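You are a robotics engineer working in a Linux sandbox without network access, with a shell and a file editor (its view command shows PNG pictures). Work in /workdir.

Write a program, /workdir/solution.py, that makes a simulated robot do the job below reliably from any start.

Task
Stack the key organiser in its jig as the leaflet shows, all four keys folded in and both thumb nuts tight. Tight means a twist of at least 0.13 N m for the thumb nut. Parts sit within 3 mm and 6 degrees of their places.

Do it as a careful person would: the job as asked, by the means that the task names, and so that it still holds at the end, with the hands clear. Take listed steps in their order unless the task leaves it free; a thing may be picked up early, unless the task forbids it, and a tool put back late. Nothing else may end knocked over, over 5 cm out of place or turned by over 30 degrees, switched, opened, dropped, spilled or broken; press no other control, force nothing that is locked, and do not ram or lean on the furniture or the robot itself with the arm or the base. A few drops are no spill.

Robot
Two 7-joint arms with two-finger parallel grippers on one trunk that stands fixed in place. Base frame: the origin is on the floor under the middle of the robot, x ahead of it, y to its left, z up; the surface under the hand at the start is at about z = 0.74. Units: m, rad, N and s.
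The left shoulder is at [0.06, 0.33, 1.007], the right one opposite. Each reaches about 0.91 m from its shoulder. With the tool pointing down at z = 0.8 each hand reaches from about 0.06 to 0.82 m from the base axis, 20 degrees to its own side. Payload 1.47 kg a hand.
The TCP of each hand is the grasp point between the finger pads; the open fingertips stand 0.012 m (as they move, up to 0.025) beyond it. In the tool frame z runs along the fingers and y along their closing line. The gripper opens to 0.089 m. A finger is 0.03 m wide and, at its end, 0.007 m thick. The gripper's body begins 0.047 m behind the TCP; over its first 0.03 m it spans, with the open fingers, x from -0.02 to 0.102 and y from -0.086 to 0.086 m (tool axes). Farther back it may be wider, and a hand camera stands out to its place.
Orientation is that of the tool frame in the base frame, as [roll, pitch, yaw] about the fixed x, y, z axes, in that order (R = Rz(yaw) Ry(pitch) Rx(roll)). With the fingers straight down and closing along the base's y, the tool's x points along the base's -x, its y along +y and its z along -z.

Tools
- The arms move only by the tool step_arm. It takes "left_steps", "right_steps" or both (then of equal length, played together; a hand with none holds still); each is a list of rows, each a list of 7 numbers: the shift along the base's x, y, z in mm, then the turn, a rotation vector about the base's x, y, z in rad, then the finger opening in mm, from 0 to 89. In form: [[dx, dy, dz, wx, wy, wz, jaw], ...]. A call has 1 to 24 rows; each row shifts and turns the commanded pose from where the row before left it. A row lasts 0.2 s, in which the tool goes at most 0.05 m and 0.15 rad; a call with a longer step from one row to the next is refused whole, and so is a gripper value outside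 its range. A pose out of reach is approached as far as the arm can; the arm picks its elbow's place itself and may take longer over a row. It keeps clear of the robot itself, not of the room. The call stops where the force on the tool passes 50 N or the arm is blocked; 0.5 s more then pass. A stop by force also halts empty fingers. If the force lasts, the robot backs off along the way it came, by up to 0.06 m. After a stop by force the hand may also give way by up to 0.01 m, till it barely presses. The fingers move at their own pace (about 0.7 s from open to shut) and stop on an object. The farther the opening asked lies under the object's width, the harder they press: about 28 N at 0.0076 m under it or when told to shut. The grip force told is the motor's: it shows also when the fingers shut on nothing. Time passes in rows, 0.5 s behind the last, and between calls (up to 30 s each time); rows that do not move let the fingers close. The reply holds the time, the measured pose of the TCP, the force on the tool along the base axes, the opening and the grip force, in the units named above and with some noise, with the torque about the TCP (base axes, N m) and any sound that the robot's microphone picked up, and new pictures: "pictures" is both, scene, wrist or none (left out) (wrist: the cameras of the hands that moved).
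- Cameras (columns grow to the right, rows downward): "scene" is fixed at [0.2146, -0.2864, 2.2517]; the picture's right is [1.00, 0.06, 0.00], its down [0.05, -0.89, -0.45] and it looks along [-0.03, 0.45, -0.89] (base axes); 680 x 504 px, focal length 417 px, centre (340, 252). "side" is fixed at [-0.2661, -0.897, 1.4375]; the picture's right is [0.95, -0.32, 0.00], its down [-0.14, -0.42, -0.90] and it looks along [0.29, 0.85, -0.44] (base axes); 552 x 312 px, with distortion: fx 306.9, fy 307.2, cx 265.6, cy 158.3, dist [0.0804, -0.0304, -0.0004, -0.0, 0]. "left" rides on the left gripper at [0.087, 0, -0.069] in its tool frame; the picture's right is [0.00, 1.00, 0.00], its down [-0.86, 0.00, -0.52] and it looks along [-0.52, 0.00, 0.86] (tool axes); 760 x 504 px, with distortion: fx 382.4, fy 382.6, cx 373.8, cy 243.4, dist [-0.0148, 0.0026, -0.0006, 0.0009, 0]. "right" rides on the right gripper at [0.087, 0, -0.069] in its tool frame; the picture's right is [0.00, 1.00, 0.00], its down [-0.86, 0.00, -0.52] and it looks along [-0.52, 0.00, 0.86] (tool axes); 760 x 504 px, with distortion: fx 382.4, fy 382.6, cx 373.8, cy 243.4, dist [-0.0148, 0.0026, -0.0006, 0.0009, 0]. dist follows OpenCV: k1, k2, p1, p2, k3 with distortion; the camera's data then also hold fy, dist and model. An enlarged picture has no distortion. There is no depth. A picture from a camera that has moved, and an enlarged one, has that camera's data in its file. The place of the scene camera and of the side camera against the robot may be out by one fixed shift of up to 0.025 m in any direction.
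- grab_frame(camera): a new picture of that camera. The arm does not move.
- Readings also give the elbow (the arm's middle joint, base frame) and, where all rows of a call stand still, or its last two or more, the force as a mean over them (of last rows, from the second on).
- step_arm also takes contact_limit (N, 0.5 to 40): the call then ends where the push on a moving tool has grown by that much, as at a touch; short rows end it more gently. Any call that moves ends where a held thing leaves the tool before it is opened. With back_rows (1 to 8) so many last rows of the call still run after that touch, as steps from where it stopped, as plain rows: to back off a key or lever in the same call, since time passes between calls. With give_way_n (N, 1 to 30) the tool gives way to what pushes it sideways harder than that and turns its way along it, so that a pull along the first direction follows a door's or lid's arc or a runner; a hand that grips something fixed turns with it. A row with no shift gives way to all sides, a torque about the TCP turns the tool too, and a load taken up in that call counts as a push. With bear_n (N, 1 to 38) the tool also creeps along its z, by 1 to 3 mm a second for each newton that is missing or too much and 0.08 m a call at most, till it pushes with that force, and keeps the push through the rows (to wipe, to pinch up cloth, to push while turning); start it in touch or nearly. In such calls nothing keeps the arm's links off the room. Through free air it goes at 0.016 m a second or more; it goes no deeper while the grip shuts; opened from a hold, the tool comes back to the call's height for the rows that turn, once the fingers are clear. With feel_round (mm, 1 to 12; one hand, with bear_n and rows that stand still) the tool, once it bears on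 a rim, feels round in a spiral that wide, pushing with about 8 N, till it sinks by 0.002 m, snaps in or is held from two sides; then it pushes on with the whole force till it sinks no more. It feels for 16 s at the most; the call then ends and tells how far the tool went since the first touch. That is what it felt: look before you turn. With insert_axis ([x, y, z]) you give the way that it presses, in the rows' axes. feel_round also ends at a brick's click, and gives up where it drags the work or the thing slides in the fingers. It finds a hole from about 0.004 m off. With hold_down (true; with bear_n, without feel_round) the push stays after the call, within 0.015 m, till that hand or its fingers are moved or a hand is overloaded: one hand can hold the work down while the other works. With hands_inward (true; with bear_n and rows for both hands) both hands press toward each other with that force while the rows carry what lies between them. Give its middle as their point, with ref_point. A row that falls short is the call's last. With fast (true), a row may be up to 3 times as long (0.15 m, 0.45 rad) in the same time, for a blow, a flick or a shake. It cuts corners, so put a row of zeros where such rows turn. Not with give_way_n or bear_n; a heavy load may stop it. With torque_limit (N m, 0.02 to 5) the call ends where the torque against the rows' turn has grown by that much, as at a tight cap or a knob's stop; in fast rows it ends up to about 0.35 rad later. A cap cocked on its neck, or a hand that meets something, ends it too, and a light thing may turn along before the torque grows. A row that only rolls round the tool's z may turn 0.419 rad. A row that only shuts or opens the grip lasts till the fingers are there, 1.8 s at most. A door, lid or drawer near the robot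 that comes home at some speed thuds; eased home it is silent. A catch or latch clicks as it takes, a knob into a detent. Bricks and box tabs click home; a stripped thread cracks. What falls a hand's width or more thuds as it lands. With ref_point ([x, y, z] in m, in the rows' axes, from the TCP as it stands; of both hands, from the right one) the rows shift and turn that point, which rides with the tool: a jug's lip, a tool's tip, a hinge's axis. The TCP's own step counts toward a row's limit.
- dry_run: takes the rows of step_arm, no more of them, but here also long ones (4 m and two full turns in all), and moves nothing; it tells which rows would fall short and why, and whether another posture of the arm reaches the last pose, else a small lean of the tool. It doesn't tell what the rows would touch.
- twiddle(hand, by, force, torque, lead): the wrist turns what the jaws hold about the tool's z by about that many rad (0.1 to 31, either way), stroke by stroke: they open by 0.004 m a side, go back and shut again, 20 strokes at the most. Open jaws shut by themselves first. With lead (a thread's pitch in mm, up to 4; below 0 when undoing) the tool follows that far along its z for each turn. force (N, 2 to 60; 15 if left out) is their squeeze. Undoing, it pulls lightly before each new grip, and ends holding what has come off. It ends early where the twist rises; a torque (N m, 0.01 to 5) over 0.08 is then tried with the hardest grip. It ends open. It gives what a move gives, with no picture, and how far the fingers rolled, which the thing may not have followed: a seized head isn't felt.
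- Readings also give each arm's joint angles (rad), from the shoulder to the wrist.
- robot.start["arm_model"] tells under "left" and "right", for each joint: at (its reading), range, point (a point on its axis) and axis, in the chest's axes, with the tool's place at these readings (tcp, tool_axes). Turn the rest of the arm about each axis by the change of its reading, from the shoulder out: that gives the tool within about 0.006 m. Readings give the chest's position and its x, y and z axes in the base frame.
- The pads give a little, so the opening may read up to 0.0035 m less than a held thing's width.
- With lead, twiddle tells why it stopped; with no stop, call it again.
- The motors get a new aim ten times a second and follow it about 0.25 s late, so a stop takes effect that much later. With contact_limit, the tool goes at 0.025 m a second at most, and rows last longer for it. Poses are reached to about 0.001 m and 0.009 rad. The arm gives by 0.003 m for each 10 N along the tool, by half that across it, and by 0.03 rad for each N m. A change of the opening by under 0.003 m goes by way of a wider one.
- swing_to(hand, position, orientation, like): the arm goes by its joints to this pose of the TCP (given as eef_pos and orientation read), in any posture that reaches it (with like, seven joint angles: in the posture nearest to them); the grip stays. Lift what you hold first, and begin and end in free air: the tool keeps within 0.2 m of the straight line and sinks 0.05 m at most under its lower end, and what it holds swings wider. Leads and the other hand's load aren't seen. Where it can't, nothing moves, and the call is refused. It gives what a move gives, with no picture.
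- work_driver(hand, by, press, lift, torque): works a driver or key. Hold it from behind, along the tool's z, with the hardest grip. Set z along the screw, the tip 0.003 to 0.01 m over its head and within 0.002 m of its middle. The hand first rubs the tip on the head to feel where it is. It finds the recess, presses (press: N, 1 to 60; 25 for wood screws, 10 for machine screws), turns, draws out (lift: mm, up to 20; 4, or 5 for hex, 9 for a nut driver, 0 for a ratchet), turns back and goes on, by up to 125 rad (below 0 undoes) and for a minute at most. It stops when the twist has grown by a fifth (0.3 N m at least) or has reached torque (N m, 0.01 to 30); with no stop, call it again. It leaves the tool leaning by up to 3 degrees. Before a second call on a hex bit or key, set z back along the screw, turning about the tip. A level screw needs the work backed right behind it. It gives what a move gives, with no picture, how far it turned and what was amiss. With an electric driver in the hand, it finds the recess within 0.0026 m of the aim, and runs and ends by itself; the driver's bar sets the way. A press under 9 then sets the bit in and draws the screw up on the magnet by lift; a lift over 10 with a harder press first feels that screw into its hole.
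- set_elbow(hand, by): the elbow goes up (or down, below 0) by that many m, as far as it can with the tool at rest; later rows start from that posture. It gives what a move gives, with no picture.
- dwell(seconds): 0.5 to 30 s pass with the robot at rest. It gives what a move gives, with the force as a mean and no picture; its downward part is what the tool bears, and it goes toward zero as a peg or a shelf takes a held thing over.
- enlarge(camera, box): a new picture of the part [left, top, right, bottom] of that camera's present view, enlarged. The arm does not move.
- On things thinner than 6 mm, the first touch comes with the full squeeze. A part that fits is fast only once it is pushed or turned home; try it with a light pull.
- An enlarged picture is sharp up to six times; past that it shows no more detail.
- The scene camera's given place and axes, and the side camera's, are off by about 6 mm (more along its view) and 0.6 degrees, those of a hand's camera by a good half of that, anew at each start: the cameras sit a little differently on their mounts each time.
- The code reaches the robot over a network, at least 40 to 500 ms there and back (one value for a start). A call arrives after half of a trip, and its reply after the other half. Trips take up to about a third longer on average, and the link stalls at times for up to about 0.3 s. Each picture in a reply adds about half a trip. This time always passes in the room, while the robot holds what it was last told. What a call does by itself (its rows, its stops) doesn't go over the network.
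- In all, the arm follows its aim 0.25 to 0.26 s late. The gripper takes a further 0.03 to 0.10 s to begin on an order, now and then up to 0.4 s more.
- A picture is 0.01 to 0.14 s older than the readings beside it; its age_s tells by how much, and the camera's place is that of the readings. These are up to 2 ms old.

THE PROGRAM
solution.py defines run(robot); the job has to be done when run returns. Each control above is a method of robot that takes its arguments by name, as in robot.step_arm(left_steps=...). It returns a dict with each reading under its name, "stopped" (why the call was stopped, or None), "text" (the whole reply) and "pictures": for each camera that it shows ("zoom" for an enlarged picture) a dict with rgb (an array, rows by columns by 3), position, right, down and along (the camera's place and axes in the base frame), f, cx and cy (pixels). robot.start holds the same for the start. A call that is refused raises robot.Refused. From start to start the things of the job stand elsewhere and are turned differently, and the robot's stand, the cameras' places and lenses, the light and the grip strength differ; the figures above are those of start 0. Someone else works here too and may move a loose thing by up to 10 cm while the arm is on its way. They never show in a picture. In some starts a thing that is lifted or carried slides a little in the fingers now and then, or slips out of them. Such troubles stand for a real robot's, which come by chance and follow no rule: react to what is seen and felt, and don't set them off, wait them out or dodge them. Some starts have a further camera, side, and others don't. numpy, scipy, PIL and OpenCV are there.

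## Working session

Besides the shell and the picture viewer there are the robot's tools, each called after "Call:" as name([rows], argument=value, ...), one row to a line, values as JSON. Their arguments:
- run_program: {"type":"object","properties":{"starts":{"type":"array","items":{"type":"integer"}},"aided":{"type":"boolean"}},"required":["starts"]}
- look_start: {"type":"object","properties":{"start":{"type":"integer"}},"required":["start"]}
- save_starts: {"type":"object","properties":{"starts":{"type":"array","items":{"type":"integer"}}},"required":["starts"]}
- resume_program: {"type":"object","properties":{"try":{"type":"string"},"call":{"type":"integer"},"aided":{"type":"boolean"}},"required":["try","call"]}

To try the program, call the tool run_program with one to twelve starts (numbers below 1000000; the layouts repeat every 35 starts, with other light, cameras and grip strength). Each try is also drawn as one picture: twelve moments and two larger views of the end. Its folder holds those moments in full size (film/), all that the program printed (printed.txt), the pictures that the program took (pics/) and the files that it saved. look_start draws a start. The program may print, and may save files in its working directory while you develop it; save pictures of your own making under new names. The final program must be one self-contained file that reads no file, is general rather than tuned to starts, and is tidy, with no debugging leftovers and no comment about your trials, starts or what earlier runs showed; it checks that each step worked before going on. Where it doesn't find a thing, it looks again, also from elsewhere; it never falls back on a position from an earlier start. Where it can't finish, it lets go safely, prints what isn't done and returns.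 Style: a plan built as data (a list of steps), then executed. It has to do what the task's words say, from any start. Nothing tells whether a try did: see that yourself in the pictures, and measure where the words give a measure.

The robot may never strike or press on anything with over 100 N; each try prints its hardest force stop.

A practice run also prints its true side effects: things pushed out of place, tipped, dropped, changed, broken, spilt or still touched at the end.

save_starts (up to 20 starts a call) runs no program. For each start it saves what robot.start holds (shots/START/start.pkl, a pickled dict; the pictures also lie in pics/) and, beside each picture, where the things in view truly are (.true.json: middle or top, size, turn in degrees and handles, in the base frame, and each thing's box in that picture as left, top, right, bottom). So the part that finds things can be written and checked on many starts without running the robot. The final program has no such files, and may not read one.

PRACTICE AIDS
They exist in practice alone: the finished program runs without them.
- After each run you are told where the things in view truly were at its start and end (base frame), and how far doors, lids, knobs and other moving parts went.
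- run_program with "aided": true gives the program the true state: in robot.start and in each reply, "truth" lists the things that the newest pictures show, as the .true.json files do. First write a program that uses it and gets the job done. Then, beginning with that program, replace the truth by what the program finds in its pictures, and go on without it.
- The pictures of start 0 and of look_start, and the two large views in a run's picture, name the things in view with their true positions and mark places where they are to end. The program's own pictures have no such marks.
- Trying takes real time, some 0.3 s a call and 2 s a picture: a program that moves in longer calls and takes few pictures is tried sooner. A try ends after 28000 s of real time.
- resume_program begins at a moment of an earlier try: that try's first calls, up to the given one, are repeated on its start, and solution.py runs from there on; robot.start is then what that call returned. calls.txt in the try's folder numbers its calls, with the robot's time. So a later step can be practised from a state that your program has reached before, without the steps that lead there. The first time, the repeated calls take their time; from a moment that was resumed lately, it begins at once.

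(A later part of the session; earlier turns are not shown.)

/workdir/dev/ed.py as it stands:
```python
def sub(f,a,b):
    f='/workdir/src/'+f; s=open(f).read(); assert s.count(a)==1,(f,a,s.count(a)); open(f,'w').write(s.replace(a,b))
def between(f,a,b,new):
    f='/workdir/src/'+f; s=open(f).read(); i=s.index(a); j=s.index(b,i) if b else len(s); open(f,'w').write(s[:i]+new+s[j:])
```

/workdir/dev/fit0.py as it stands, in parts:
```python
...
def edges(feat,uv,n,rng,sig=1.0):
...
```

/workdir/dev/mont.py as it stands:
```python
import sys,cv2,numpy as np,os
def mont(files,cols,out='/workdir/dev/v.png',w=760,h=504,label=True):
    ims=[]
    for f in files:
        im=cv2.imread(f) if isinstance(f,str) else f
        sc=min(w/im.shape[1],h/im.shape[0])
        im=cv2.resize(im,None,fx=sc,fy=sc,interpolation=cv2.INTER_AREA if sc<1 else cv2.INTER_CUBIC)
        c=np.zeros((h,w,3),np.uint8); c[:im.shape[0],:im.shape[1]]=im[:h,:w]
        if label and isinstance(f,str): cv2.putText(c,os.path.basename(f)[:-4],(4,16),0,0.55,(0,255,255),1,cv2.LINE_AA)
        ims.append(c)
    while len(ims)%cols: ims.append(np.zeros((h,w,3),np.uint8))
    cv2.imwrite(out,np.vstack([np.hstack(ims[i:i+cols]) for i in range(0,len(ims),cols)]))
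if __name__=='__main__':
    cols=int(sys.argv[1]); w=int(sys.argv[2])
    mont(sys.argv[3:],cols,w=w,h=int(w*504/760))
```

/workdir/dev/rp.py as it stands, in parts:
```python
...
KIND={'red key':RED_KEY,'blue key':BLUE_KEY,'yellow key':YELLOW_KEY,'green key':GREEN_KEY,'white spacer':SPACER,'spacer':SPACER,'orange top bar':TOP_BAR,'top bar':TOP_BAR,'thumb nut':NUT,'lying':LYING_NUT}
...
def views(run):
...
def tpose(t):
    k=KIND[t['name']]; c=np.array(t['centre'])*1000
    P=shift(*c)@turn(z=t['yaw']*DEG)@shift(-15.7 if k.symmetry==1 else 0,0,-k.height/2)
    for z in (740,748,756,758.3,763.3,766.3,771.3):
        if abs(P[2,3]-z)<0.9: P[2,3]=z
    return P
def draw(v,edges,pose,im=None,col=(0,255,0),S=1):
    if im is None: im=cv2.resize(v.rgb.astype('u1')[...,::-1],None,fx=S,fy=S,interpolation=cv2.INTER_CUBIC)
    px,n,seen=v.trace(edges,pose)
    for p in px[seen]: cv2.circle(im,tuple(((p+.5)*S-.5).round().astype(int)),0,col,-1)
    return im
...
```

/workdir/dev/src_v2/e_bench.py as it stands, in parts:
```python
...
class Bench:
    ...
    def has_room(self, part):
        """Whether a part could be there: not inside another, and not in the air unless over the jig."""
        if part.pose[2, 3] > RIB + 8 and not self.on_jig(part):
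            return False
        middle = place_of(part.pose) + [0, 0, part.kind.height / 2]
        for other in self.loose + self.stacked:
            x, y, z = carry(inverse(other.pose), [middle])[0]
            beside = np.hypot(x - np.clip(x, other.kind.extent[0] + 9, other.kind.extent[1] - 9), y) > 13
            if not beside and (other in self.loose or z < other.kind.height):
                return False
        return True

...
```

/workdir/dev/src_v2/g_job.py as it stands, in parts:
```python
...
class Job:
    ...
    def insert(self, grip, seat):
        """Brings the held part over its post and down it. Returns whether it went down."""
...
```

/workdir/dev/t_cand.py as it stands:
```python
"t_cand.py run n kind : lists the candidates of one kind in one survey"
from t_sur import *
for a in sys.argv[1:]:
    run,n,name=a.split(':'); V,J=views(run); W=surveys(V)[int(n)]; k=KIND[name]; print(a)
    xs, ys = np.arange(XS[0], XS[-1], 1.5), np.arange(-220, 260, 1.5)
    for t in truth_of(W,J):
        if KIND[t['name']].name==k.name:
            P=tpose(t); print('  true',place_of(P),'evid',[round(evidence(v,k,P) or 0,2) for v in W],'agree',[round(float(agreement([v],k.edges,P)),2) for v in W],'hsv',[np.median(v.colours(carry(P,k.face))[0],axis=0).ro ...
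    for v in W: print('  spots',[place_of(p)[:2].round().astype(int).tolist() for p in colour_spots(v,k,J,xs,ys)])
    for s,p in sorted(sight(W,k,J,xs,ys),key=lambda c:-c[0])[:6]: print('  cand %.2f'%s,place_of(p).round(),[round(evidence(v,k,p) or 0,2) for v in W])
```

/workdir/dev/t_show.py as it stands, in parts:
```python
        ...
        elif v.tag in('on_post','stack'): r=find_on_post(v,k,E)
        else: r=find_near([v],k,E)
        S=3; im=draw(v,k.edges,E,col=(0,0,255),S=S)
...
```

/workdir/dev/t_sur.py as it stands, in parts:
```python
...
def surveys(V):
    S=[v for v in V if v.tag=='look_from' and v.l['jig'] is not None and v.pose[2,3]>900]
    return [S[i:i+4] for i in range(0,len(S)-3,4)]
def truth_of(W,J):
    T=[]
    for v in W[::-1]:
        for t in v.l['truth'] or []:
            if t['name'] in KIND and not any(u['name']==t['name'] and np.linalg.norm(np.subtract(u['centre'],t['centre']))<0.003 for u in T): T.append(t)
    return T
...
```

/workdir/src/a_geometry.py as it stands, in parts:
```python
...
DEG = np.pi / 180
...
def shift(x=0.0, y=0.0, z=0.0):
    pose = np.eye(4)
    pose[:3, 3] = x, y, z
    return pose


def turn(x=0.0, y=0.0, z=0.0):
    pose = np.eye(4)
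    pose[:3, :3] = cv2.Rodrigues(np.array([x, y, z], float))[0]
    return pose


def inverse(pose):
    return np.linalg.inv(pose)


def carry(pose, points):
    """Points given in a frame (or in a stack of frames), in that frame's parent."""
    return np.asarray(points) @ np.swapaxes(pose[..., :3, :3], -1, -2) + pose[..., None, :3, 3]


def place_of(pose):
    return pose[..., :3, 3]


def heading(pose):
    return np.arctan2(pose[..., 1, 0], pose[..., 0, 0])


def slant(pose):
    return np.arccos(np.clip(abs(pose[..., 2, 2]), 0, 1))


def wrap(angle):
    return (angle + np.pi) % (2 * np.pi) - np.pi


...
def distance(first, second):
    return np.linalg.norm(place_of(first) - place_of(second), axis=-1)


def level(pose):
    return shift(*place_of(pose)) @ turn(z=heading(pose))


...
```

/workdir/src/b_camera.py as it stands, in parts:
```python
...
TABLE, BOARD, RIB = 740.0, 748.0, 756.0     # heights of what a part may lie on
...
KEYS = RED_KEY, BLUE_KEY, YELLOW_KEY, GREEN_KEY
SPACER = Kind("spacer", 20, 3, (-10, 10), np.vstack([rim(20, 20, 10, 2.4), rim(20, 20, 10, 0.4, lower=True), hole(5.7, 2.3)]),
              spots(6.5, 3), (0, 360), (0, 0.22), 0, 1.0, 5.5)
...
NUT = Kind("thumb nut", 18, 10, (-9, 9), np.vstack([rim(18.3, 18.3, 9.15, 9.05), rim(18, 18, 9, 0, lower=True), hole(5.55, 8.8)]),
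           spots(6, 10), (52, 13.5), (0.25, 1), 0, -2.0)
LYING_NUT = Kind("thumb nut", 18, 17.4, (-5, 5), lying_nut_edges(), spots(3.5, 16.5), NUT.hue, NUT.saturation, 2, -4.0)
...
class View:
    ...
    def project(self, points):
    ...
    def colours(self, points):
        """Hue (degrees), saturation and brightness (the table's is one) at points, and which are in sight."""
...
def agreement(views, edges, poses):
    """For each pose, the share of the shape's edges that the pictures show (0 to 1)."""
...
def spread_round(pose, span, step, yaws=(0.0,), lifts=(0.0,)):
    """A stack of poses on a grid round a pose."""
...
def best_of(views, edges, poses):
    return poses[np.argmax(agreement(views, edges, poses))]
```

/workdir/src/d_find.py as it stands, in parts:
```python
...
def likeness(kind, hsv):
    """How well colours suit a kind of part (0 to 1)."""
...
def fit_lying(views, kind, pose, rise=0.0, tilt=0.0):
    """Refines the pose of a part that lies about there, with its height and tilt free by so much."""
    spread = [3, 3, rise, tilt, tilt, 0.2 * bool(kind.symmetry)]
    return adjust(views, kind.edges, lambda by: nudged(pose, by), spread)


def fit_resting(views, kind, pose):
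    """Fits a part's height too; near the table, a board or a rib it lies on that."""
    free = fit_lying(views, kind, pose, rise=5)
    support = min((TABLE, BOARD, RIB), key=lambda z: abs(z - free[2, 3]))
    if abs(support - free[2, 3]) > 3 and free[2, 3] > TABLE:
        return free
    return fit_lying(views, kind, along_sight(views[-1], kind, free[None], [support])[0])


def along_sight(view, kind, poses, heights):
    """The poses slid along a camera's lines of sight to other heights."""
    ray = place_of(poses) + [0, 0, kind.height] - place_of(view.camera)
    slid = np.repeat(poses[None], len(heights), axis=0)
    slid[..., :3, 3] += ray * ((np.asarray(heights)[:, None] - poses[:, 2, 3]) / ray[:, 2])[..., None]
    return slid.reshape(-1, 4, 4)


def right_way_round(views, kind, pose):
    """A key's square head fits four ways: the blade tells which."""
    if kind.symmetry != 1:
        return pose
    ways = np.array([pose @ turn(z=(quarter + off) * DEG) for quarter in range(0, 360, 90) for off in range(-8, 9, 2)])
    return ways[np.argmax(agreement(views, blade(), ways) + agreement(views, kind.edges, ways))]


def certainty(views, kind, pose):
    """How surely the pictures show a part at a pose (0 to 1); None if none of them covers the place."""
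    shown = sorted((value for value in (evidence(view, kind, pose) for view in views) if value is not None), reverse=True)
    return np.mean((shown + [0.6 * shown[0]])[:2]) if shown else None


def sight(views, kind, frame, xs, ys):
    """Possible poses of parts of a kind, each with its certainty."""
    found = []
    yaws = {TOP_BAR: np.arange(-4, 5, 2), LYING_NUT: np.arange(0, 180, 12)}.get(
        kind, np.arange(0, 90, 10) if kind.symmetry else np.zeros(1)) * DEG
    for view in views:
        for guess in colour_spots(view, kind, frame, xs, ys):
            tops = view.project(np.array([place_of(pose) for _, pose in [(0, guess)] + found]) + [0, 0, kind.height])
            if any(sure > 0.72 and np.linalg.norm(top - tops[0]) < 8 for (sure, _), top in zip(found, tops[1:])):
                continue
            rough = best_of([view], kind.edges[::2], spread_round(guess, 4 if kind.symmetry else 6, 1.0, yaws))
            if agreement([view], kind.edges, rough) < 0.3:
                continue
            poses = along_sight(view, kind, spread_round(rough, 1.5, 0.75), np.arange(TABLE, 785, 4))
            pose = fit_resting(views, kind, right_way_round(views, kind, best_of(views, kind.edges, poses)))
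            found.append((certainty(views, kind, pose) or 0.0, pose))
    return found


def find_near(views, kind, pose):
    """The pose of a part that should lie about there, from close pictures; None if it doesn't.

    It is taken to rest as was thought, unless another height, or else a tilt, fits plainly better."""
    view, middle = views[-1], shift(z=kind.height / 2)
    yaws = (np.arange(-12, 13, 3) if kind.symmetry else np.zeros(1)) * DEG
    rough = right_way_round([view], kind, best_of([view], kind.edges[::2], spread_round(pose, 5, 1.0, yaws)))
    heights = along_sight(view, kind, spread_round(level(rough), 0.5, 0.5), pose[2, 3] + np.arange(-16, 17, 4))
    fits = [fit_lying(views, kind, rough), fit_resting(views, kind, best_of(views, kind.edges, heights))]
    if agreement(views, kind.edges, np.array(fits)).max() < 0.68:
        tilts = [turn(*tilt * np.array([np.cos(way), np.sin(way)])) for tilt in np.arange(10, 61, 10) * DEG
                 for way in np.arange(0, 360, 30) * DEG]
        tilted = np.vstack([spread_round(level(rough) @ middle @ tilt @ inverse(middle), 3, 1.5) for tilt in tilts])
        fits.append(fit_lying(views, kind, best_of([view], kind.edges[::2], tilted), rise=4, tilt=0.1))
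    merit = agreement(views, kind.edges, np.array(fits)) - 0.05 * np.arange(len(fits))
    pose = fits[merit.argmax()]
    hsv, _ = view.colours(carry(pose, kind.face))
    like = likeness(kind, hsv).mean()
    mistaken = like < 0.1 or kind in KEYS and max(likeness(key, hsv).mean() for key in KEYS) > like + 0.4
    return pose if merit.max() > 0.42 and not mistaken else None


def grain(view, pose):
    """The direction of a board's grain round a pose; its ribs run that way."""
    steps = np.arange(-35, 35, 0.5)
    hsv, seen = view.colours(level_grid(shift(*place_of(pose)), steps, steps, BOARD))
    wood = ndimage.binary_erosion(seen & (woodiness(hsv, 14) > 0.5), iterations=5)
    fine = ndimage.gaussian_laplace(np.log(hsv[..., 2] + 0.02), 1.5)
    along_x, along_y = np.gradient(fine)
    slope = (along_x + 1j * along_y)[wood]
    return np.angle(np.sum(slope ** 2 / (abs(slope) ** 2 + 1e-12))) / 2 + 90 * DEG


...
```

```bash
cd /workdir/dev; python3 t_cand.py 017_start75:2:lying "017_start75:2:thumb nut" 017_start47:5:spacer | cut -c1-330; python3 - <<'E'
from t_sur import *
ims=[]
for run,n,p in(('017_start75',2,None),('017_start47',5,[743,83,762])):
    V,J=views(run); W=surveys(V)[n]
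    if p is None: p=[np.array(t['centre'])*1000 for t in truth_of(W,J) if t['tilt']>80][0]
    for v in W:
        c=v.project(np.array(p,float)).astype(int); im=cv2.copyMakeBorder(v.rgb.astype('u1')[...,::-1],400,400,400,400,0); c=np.clip(c,-300,1000)+400
        ims.append(im[c[1]-45:c[1]+45,c[0]-45:c[0]+45] if c[1]<1250 else np.zeros((90,90,3),'u1'))
mont(ims,4,w=360,h=360)
E
```

```text
017_start75:2:lying
  true [718.  43. 740.] evid [0.34, 0.33, 0.28, 0] agree [0.34, 0.33, 0.28, 0.0] hsv [[41.9900016784668, 0.46000000834465027, 1.440000057220459], [43.45000076293945, 0.3499999940395355, 1.590000033378601], [43.11000061035156, 0.5199999809265137, 1.4600000381469727], None]
  true [ 598. -111.  743.] evid [0.21, 0.32, 0.38, 0.34] agree [0.21, 0.32, 0.38, 0.34] hsv [[42.5099983215332, 0.47999998927116394, 1.190000057220459], [42.310001373291016, 0.5600000023841858, 1.1399999856948853], [41.38999938964844, 0.6800000071525574, 1.0099999904632568], [42.099998474121094, 0.5600000023841858, 0.97000002861
  spots [[717, 44], [600, -104], [870, 208], [884, 10], [855, 149], [880, -109], [863, 182], [870, -136], [867, -217], [659, 376], [679, 327], [649, 328], [793, 379], [634, 322]]
  spots [[600, -110], [717, 41], [884, 35], [872, 226], [870, -115], [857, 163], [880, -83], [863, 194], [867, -197], [620, 307], [866, 211], [550, 307], [580, 307], [523, 307]]
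  spots [[600, -113], [717, 38], [882, 61], [790, -508], [782, -491], [880, -55], [867, -175], [868, -91], [897, 34]]
  spots [[600, -114], [791, -508], [782, -494], [867, -149], [881, -26], [870, -67], [623, -408]]
  cand 0.61 [ 598. -110.  740.] [0.59, 0.62, 0.48, 0.52]
  cand 0.60 [ 598. -110.  740.] [0.6, 0.61, 0.48, 0.52]
  cand 0.60 [ 598. -110.  740.] [0.6, 0.61, 0.48, 0.52]
  cand 0.60 [ 598. -110.  740.] [0.59, 0.61, 0.48, 0.52]
  cand 0.51 [ 780. -498.  748.] [0, 0, 0.52, 0.5]
  cand 0.47 [851. 200. 777.] [0.46, 0.48, 0, 0]
017_start75:2:thumb nut
  true [718.  43. 740.] evid [0.86, 0.86, 0.82, 0] agree [0.86, 0.86, 0.82, 0.0] hsv [[42.08000183105469, 0.36000001430511475, 1.659999966621399], [45.33000183105469, 0.27000001072883606, 1.690000057220459], [43.4900016784668, 0.5199999809265137, 1.6299999952316284], None]
  true [ 598. -111.  743.] evid [0.54, 0.5, 0.6, 0.48] agree [0.54, 0.5, 0.6, 0.48] hsv [[40.4900016784668, 0.7900000214576721, 0.8100000023841858], [40.36000061035156, 0.7799999713897705, 0.7900000214576721], [40.869998931884766, 0.7699999809265137, 0.7099999785423279], [41.06999969482422, 0.7300000190734863, 0.800000011920929]
  spots [[717, 44], [600, -104], [870, 208], [884, 10], [855, 149], [880, -109], [863, 182], [870, -136], [867, -217], [659, 376], [679, 327], [649, 328], [793, 379], [634, 322]]
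  spots [[600, -110], [717, 41], [884, 35], [872, 226], [870, -115], [857, 163], [880, -83], [863, 194], [867, -197], [620, 307], [866, 211], [550, 307], [580, 307], [523, 307]]
  spots [[600, -113], [717, 38], [882, 61], [790, -508], [782, -491], [880, -55], [867, -175], [868, -91], [897, 34]]
  spots [[600, -114], [791, -508], [782, -494], [867, -149], [881, -26], [870, -67], [623, -408]]
  cand 0.86 [718.  43. 740.] [0.86, 0.86, 0.82, 0]
  cand 0.61 [ 598. -111.  740.] [0.44, 0.56, 0.66, 0.5]
  cand 0.61 [ 598. -112.  740.] [0.44, 0.55, 0.66, 0.5]
  cand 0.60 [ 598. -112.  740.] [0.44, 0.55, 0.66, 0.5]
  cand 0.60 [ 598. -112.  740.] [0.44, 0.55, 0.66, 0.5]
  cand 0.39 [849. 198. 785.] [0.44, 0.34, 0, 0]
017_start47:5:spacer
  true [730.  160.  763.3] evid [0.84, 0.7, 0.77, 0] agree [0.84, 0.7, 0.77, 0.0] hsv [[329.239990234375, 0.019999999552965164, 1.5099999904632568], [316.30999755859375, 0.019999999552965164, 1.5099999904632568], [324.42999267578125, 0.019999999552965164, 1.409999966621399], None]
  true [743.   83.  761.5] evid [0.77, 0.73, 0.64, 0.58] agree [0.77, 0.73, 0.64, 0.58] hsv [[22.31999969482422, 0.029999999329447746, 1.5], [20.31999969482422, 0.029999999329447746, 1.4700000286102295], [31.649999618530273, 0.05000000074505806, 1.2100000381469727], [30.010000228881836, 0.03999999910593033, 1.3300000429153442]]
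  spots [[935, 112], [937, -2], [730, 157], [892, 304], [889, 267], [499, 238], [500, 270], [500, 199], [743, 78], [914, -74], [511, 160], [895, 322], [890, 283], [514, 177]]
  spots [[934, 142], [730, 162], [784, -212], [851, -212], [497, 174], [892, 324], [889, 280], [934, 24], [497, 112], [812, -212], [742, 82], [829, -212], [890, 297], [886, -212]]
  spots [[890, 300], [937, -69], [637, -260], [856, -357], [851, -209], [499, 123], [500, 63], [886, -348], [731, 165], [500, 1], [617, -345], [500, -45], [923, -347], [920, 301]]
  spots [[935, -264], [637, -255], [856, -357], [743, 90], [688, -285], [503, -147], [611, -261], [886, -218], [508, -114], [904, 136], [503, -50], [509, -132], [935, -66], [935, 78]]
  cand 0.81 [730. 160. 763.] [0.85, 0.72, 0.78, 0]
  cand 0.75 [742.  83. 761.] [0.76, 0.73, 0.69, 0.55]
  cand 0.38 [ 637. -254.  761.] [0, 0, 0.39, 0.38]
  cand 0.38 [ 637. -254.  761.] [0, 0, 0.39, 0.38]
  cand 0.38 [ 777. -205.  764.] [0, 0.39, 0.37, 0.31]
  cand 0.32 [ 845. -204.  764.] [0, 0.32, 0.33, 0.21]
```

View /workdir/dev/v.png

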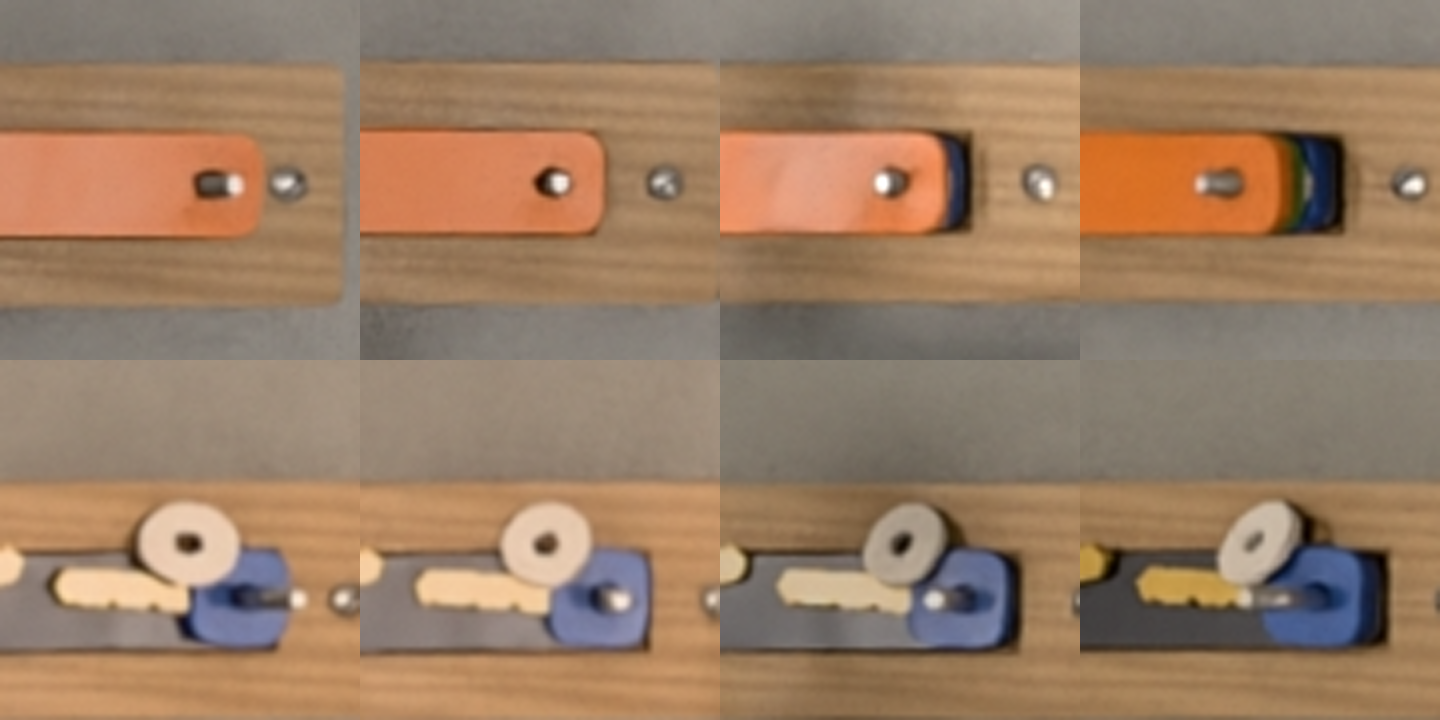

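```bash
cd /workdir; cat > /tmp/e2.py <<'E'
import sys; sys.path.insert(0,'/workdir/dev')
from ed import *
sub('e_bench.py','''other.kind.extent[1] - 9), y) > 13''','''other.kind.extent[1] - 9), y) > 10''')
sub('e_bench.py','''sightings.append((0.6 if sure is None else sure, part))''','''sightings.append((0.6 if sure is None else sure + 0.02, part))''')
between('d_find.py','def find_near(','def grain(','''def find_near(views, kind, pose):
    """How well close pictures show a part that should lie about there (0 to 1), and its pose.

    It is taken to rest as was thought, unless another height, or else a tilt, fits plainly better."""
    view, middle = views[-1], shift(z=kind.height / 2)
    yaws = np.array(range(0, 180, 9) if kind is LYING_NUT else range(-12, 13, 3) if kind.symmetry else [0]) * DEG
    rough = right_way_round([view], kind, best_of([view], kind.edges[::2], spread_round(pose, 5, 1.0, yaws)))
    heights = along_sight(view, kind, spread_round(level(rough), 0.5, 0.5), pose[2, 3] + np.arange(-16, 17, 4))
    fits = [fit_lying(views, kind, rough), fit_resting(views, kind, best_of(views, kind.edges, heights))]
    if agreement(views, kind.edges, np.array(fits)).max() < 0.68 and kind is not LYING_NUT:
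        tilts = [turn(*tilt * np.array([np.cos(way), np.sin(way)])) for tilt in np.arange(10, 51, 10) * DEG
                 for way in np.arange(0, 360, 30) * DEG]
        tilted = np.vstack([spread_round(level(rough) @ middle @ tilt @ inverse(middle), 3, 1.5) for tilt in tilts])
        fits.append(fit_lying(views, kind, best_of([view], kind.edges[::2], tilted), rise=4, tilt=0.1))
    merit = agreement(views, kind.edges, np.array(fits)) - 0.05 * np.arange(len(fits))
    pose = fits[merit.argmax()]
    hsv, _ = view.colours(carry(pose, kind.face))
    like = likeness(kind, hsv).mean()
    mistaken = like < 0.1 or kind in KEYS and max(likeness(key, hsv).mean() for key in KEYS) > like + 0.4
    return merit.max() * (not mistaken), pose


''')
E
python3 /tmp/e2.py; cd dev; sed -i 's/else: r=find_near(\[v\],k,E)/else: r=find_near([v],k,E)[1]/' t_show.py
cat > t_near.py <<'E'
"t_near.py run... : close looks against the truth"
from rp import *
for run in sys.argv[1:]:
    V,J=views(run); out=[]; last=None
    for i,v in enumerate(V):
        if v.tag not in('pick','approach'): last=None; continue
        k=KIND[v.l['kind']]; E=v.l['expect']; T=[t for t in v.l['truth'] if KIND.get(t['name']) and KIND[t['name']].name==k.name]
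        W=[v] if last is None else [last,v]; last=v if last is None else None
        if E[2,3]<757 and slant(E)>0: E=level(E)
        ks=[NUT,LYING_NUT] if k.name=='thumb nut' else [k]; R=[find_near(W,q,E) for q in ks]; j=int(np.argmax([r[0] for r in R])); m,P=R[j]
        s=f"{i}{'LY' if ks[j] is LYING_NUT else k.name[:2]}"+'/'.join('%d'%(100*r[0]) for r in R)
        t=min(T,key=lambda t:distance(tpose(t),E)) if T else None
        if t is None or distance(tpose(t),E)>15: s+=' ABSENT'
        else:
            d=place_of(P@shift(z=ks[j].height/2))-place_of(tpose(t)@shift(z=k.height/2))
            if np.linalg.norm(d)>1.3 or abs(slant(P)/DEG-min(t['tilt'],180-t['tilt']))>3: s+=f" d{d} s{slant(P)/DEG:.0f}/{t['tilt']}"
            if k is SPACER and abs(P[2,3]-756)<1:
                bar=[u for w in V[:i+1] for u in w.l['truth'] or [] if 'top bar' in u['name']][-1]
                s+=f" g{wrap(2*(grain(v,P)-bar['yaw']*DEG))/2/DEG:.0f}"
        out.append(s)
    print(run,' | '.join(out),flush=True)
E
(python3 t_near.py 019_start105 019_start110 019_start113 019_start96 > /tmp/a.txt 2>&1 &  python3 t_near.py 017_start47 017_start70 017_start75 017_start78 > /tmp/b.txt 2>&1; wait); cat /tmp/a.txt /tmp/b.txt
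```

```text
019_start105 9re60 | 10re59 | 13bl69 | 14bl70 | 18bl79 | 19bl76 | 22sp25 ABSENT | 27sp87 g-3 | 28sp86 g-3 | 31sp86 g-3 | 32sp84 g-3 | 35ye63 | 36ye63 | 39gr64 | 40gr65 | 47to74 | 48to74 | 51th77/46 | 52th77/43 | 57th74/38 | 58th77/41
019_start110 9re61 | 10re59 | 13bl80 | 14bl79 d[ 0.3 -1.6 -3.5] s0/0 | 17sp85 g-4 | 18sp84 g-4 | 23sp87 g-3 | 24sp85 g-4 | 27sp87 g-4 | 28sp86 d[-1.4 -1.1 -3.1] s0/0 | 31ye60 | 32ye59 | 35gr71 | 36gr71 | 39to70 | 40to73 | 43th77/43 | 44th80/44 | 48th80/47 | 49th81/0 | 50th75/41 | 51th77/42
019_start113 9re60 | 10re56 | 13bl79 | 14bl77 | 17sp81 g-3 | 18sp84 g-2 | 21sp84 g-3 | 22sp84 g-4 | 27sp78 g-3 | 28sp79 g-2 | 33sp81 g-3 | 34sp83 g-4
019_start96 9re58 | 10re57 | 13bl77 | 14bl77 | 17sp87 g-3 | 18sp87 g-3 | 23sp87 g-3 | 24sp86 g-4 | 29sp89 g-4 | 30sp88 g-4 | 35sp85 | 36sp76 d[-0.5  1.3 -3.6] s0/0 | 41sp80 | 42sp74 | 47sp81 | 48sp76 d[-2.1 -1.5 -3.8] s0/0 | 49sp83 | 50sp84 d[-2.2  1.3 -4.1] s0/0 | 55sp83 | 56sp80 d[-1.5 -1.  -4.2] s0/0
017_start47 9re69 | 10re64 d[ 0.2 -3.2 -4.5] s0/0 | 13bl76 | 14bl75 | 17sp79 g-3 | 18sp82 d[-1.   0.6 -3.1] s0/0 | 21sp85 g-4 | 22sp86 g-5 | 28sp77 d[-0.7  0.2 -0.6] s0/7 | 29sp76 d[-1.   2.1 -3.5] s1/7 | 34sp75 d[-0.2  0.1 -0.5] s0/7 | 35sp75 d[-0.7  2.1 -3.7] s2/7 | 40sp77 d[-0.4  0.3 -1. ] s0/7 | 41sp76 d[-0.4  0.3 -1. ] s2/7 | 58sp79 d[ 0.6 -0.1  0.5] s0/30 | 59sp78 d[1.8 0.1 2.8] s6/30
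017_start70 9re62 | 10re61 | 13bl69 | 14bl69 | 17sp85 g-3 | 18sp85 g-3 | 25sp87 g-4 | 26sp85 g-4 | 29ye65 | 30ye63 | 33gr65 | 34gr64 | 37gr62 d[ 0.3  0.4 -0. ] s12/0 | 38gr55 | 43gr68 | 44gr67 d[-0.3 -1.   1.8] s0/0 | 47to77 | 48to76 | 51th76/44 | 52th76/43 | 56th81/46 | 57th80/41 d[ 1.8 -0.3  3.8] s0/0 | 62th81/45 | 63th81/43 d[1.9 0.2 3.1] s0/0 | 68th81/46 | 69th80/41 d[1.7 0.5 3.5] s0/0 | 74th79/44 | 75th79/41 d[2.  0.5 3.5] s0/0 | 80th81/45 | 81th80/41 d[1.8 0.7 3.5] s0/0 | 86th81/46 | 87th80/42 d[2.1 0.4 3.4] s0/0 | 92th80/47 | 93th75/34 | 98th76/44 | 99th79/46
017_start75 9re57 | 10re57 | 13bl79 | 14bl79 | 17bl67 d[-0.2  1.2  3.4] s0/0 | 18bl69 d[-0.4  0.3  1.6] s2/0 | 21sp80 g-3 | 22sp79 g-4 | 27sp83 g-4 | 28sp82 g-5 | 31sp76 | 32sp77 | 35ye61 | 36ye61 | 39gr62 | 40gr64 | 43to72 | 44to72 | 47th73/43 | 48th74/41 | 53LY44/54 d[ 0.1  0.6 -3. ] s0/90 | 54LY47/56 d[0.2 1.8 0.7] s0/90 | 59th71/39 | 60th72/38 | 65th71/43 | 66th73/44 | 71th72/46 | 72th28/0 ABSENT | 77th78/48 | 78th78/0 | 83th77/47 | 84th74/45 d[2.7 1.  3.5] s0/0 | 89th78/45 | 90th75/46 d[2.8 0.7 3.6] s0/0
017_start78 9re56 | 10re55 | 13bl77 | 14bl74 | 17sp77 g-3 | 18sp81 g-2 | 21sp85 g-3 | 22sp85 g-6 | 28sp73 d[ 0.3 -0.   1.6] s0/0 | 29sp74 d[-0.7 -0.3 -0.8] s5/0 | 32ye56 | 33ye54 d[ 0.1 -2.4  3.3] s2/0 | 36gr69 | 37gr64 d[-0.6  1.5  3.7] s3/0 | 40to78 | 41to77
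```

```bash
cd /workdir/dev; cat > /tmp/n.py <<'E'
import sys; sys.path.insert(0,'/workdir/dev')
from rp import *
np.set_printoptions(precision=2)
for run,idx in (('019_start110',(14,28)),('019_start96',(48,50)),('017_start70',(57,63)),('017_start47',(10,18))):
    V,J=views(run)
    for i in idx:
        v=V[i]; W=V[i-1:i+1]; k=KIND[v.l['kind']]; E=v.l['expect']; T=[t for t in v.l['truth'] if KIND.get(t['name']) is k]
        P=tpose(min(T,key=lambda t:distance(tpose(t),E))); print(run,i,k.name,'Ez',E[2,3],'true',P[2,3], place_of(W[0].pose)-place_of(W[1].pose))
        for z in (-4,-2,0,2,4):
            Q=along_sight(v,k,P[None],[P[2,3]+z])[0]; F=[fit_lying(w,k,Q) for w in (W,W[:1],W[1:])]
            print('   ',z,np.array([agreement(w,k.edges,f) for w,f in zip((W,W[:1],W[1:]),F)]),place_of(F[1])-place_of(F[2]))
E
python3 /tmp/n.py
```

```text
019_start110 14 blue key Ez 752.5209415759555 true 756.0 [-1.3  2.8 38.6]
    -4 [0.79 0.82 0.77] [0.02 0.06 0.  ]
    -2 [0.79 0.81 0.77] [-0.05  0.06  0.  ]
    0 [0.79 0.81 0.77] [-0.02 -0.06  0.  ]
    2 [0.79 0.8  0.77] [ 0.14 -0.21  0.  ]
    4 [0.76 0.79 0.74] [ 0.28 -0.32  0.  ]
019_start110 28 spacer Ez 752.8934417255123 true 756.0 [ 2.6  2.4 39.7]
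    -4 [0.85 0.88 0.85] [0.59 0.38 0.  ]
    -2 [0.87 0.88 0.86] [0.35 0.15 0.  ]
    0 [0.87 0.88 0.86] [ 0.16 -0.12  0.  ]
    2 [0.85 0.87 0.85] [-0.01 -0.44  0.  ]
    4 [0.82 0.86 0.82] [-0.34 -0.81  0.  ]
019_start96 48 spacer Ez 736.176852711397 true 740.0 [ 1.7  1.9 34.9]
    -4 [0.76 0.83 0.72] [0.48 0.84 0.  ]
    -2 [0.77 0.83 0.74] [0.11 0.5  0.  ]
    0 [0.76 0.82 0.73] [-0.28  0.26  0.  ]
    2 [0.73 0.78 0.72] [-0.59  0.11  0.  ]
    4 [0.69 0.74 0.68] [-0.61  0.06  0.  ]
019_start96 50 spacer Ez 735.9085444531397 true 740.0 [ 2.07 -0.88 34.35]
    -4 [0.85 0.85 0.83] [ 0.33 -0.3   0.  ]
    -2 [0.85 0.84 0.85] [ 0.05 -0.18  0.  ]
    0 [0.83 0.82 0.84] [-0.2  -0.04  0.  ]
    2 [0.83 0.81 0.83] [-0.51  0.15  0.  ]
    4 [0.8  0.81 0.81] [-0.51  0.28  0.  ]
017_start70 57 thumb nut Ez 743.7744936124691 true 740.0 [-1.62  0.57 33.69]
    -4 [0.79 0.8  0.82] [0.69 0.15 0.  ]
    -2 [0.81 0.81 0.83] [0.44 0.17 0.  ]
    0 [0.82 0.81 0.83] [0.21 0.17 0.  ]
    2 [0.82 0.81 0.83] [-0.03  0.16  0.  ]
    4 [0.8  0.8  0.81] [-0.26  0.14  0.  ]
017_start70 63 thumb nut Ez 743.0770747271317 true 740.0 [ 0.2 -0.2 34. ]
    -4 [0.78 0.8  0.81] [0.69 0.17 0.  ]
    -2 [0.81 0.81 0.82] [0.48 0.17 0.  ]
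    0 [0.82 0.81 0.83] [0.26 0.19 0.  ]
    2 [0.82 0.81 0.82] [0.01 0.16 0.  ]
    4 [0.81 0.8  0.81] [-0.27  0.13  0.  ]
017_start47 10 red key Ez 751.4898443133682 true 756.0 [ 2.27  1.9  40.2 ]
    -4 [0.65 0.7  0.62] [-0.41  0.78  0.  ]
    -2 [0.67 0.7  0.64] [0.04 0.07 0.  ]
    0 [0.66 0.69 0.63] [ 0.05 -0.47  0.  ]
    2 [0.62 0.68 0.6 ] [-0.03 -0.95  0.  ]
    4 [0.58 0.65 0.56] [ 0.02 -1.31  0.  ]
017_start47 18 spacer Ez 752.9241974575554 true 756.0 [-1.  -1.9 36.1]
    -4 [0.81 0.8  0.84] [ 0.46 -0.13  0.  ]
    -2 [0.82 0.8  0.85] [ 0.23 -0.04  0.  ]
    0 [0.82 0.79 0.85] [-0.01  0.05  0.  ]
    2 [0.81 0.79 0.83] [-0.23  0.11  0.  ]
    4 [0.78 0.77 0.8 ] [-0.44  0.19  0.  ]
```

```bash
cd /workdir/dev; cat > /tmp/e3.py <<'E'
import sys; sys.path.insert(0,'/workdir/dev')
from ed import *
between('d_find.py','def fit_resting(','def along_sight(','''def fit_resting(views, kind, pose):
    """Fits a part's height too; unless it is high up, it lies on the table, a board or a rib."""
    free = fit_lying(views, kind, pose, rise=5)
    if free[2, 3] > RIB + 3:
        return free
    supports = sorted((TABLE, BOARD, RIB), key=lambda z: abs(z - free[2, 3]))[:2]
    fits = [fit_lying(views, kind, guess) for guess in along_sight(views[-1], kind, free[None], supports)]
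    return best_of(views, kind.edges, np.array(fits))


''')
sub('d_find.py','''            found.append((certainty(views, kind, pose) or 0.0, pose))''','''            sure = certainty(views, kind, pose) or 0.0
            found.append((sure, pose))
            if 0.45 < sure < 0.78:
                leaning = fit_lying(views, kind, pose, rise=3, tilt=0.3)
                if slant(leaning) > 8 * DEG:
                    found.append(((certainty(views, kind, leaning) or 0.0) - 0.03, leaning))''')
E
python3 /tmp/e3.py; grep -n -i "lying\|LY\|VIA" ../runs/017_start75/printed.txt | head; cat > /tmp/n.py <<'E'
import sys; sys.path.insert(0,'/workdir/dev')
from rp import *
V,J=views('017_start75'); ims=[]
for i in (53,54):
    v=V[i]; m,P=find_near([v],LYING_NUT,v.l['expect']); print(m,place_of(P),heading(P)/DEG,[t for t in v.l['truth'] if 'nut' in t['name']][-1])
    S=6; im=draw(v,LYING_NUT.edges,P,S=S); im=cv2.dilate(im,np.ones((1,1))); c=(v.project(place_of(P)+[0,0,8])*S).astype(int); w=250
    im=im[c[1]-w:c[1]+w,c[0]-w:c[0]+w]; ims.append((255*(im/255.)**0.65).astype('u1'))
for i in (49,50,51,52):
    v=V[i]; S=10; im=draw(v,LYING_NUT.edges,P,S=S); c=(v.project(place_of(P)+[0,0,8])*S).astype(int); ims.append(im[c[1]-w:c[1]+w,c[0]-w:c[0]+w])
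mont(ims,3,w=500,h=500)
E
python3 /tmp/n.py
```

```text
47:  588 find_parts [680.  -34.9 740. ] h90 s0 | thu[718  43 740] LY[ 598 -110  740]
48:  616 pick r thumb nut c12.3 VIA slant21 held[-3.8 -0.   9.4] gap16.7 roll123
0.5401014973240716 [ 598.1 -110.4  740. ] -101.42441937784977 {'name': 'thumb nut', 'centre': [0.598, -0.111, 0.748], 'size': [0.018, 0.018, 0.01], 'yaw': -12.0, 'tilt': 90, 'foot_top_z': [0.737, 0.76]}
0.6137357706255027 [ 598.2 -108.8  743.7] -100.06314338112152 {'name': 'thumb nut', 'centre': [0.598, -0.111, 0.748], 'size': [0.018, 0.018, 0.01], 'yaw': -12.0, 'tilt': 90, 'foot_top_z': [0.737, 0.76]}
```

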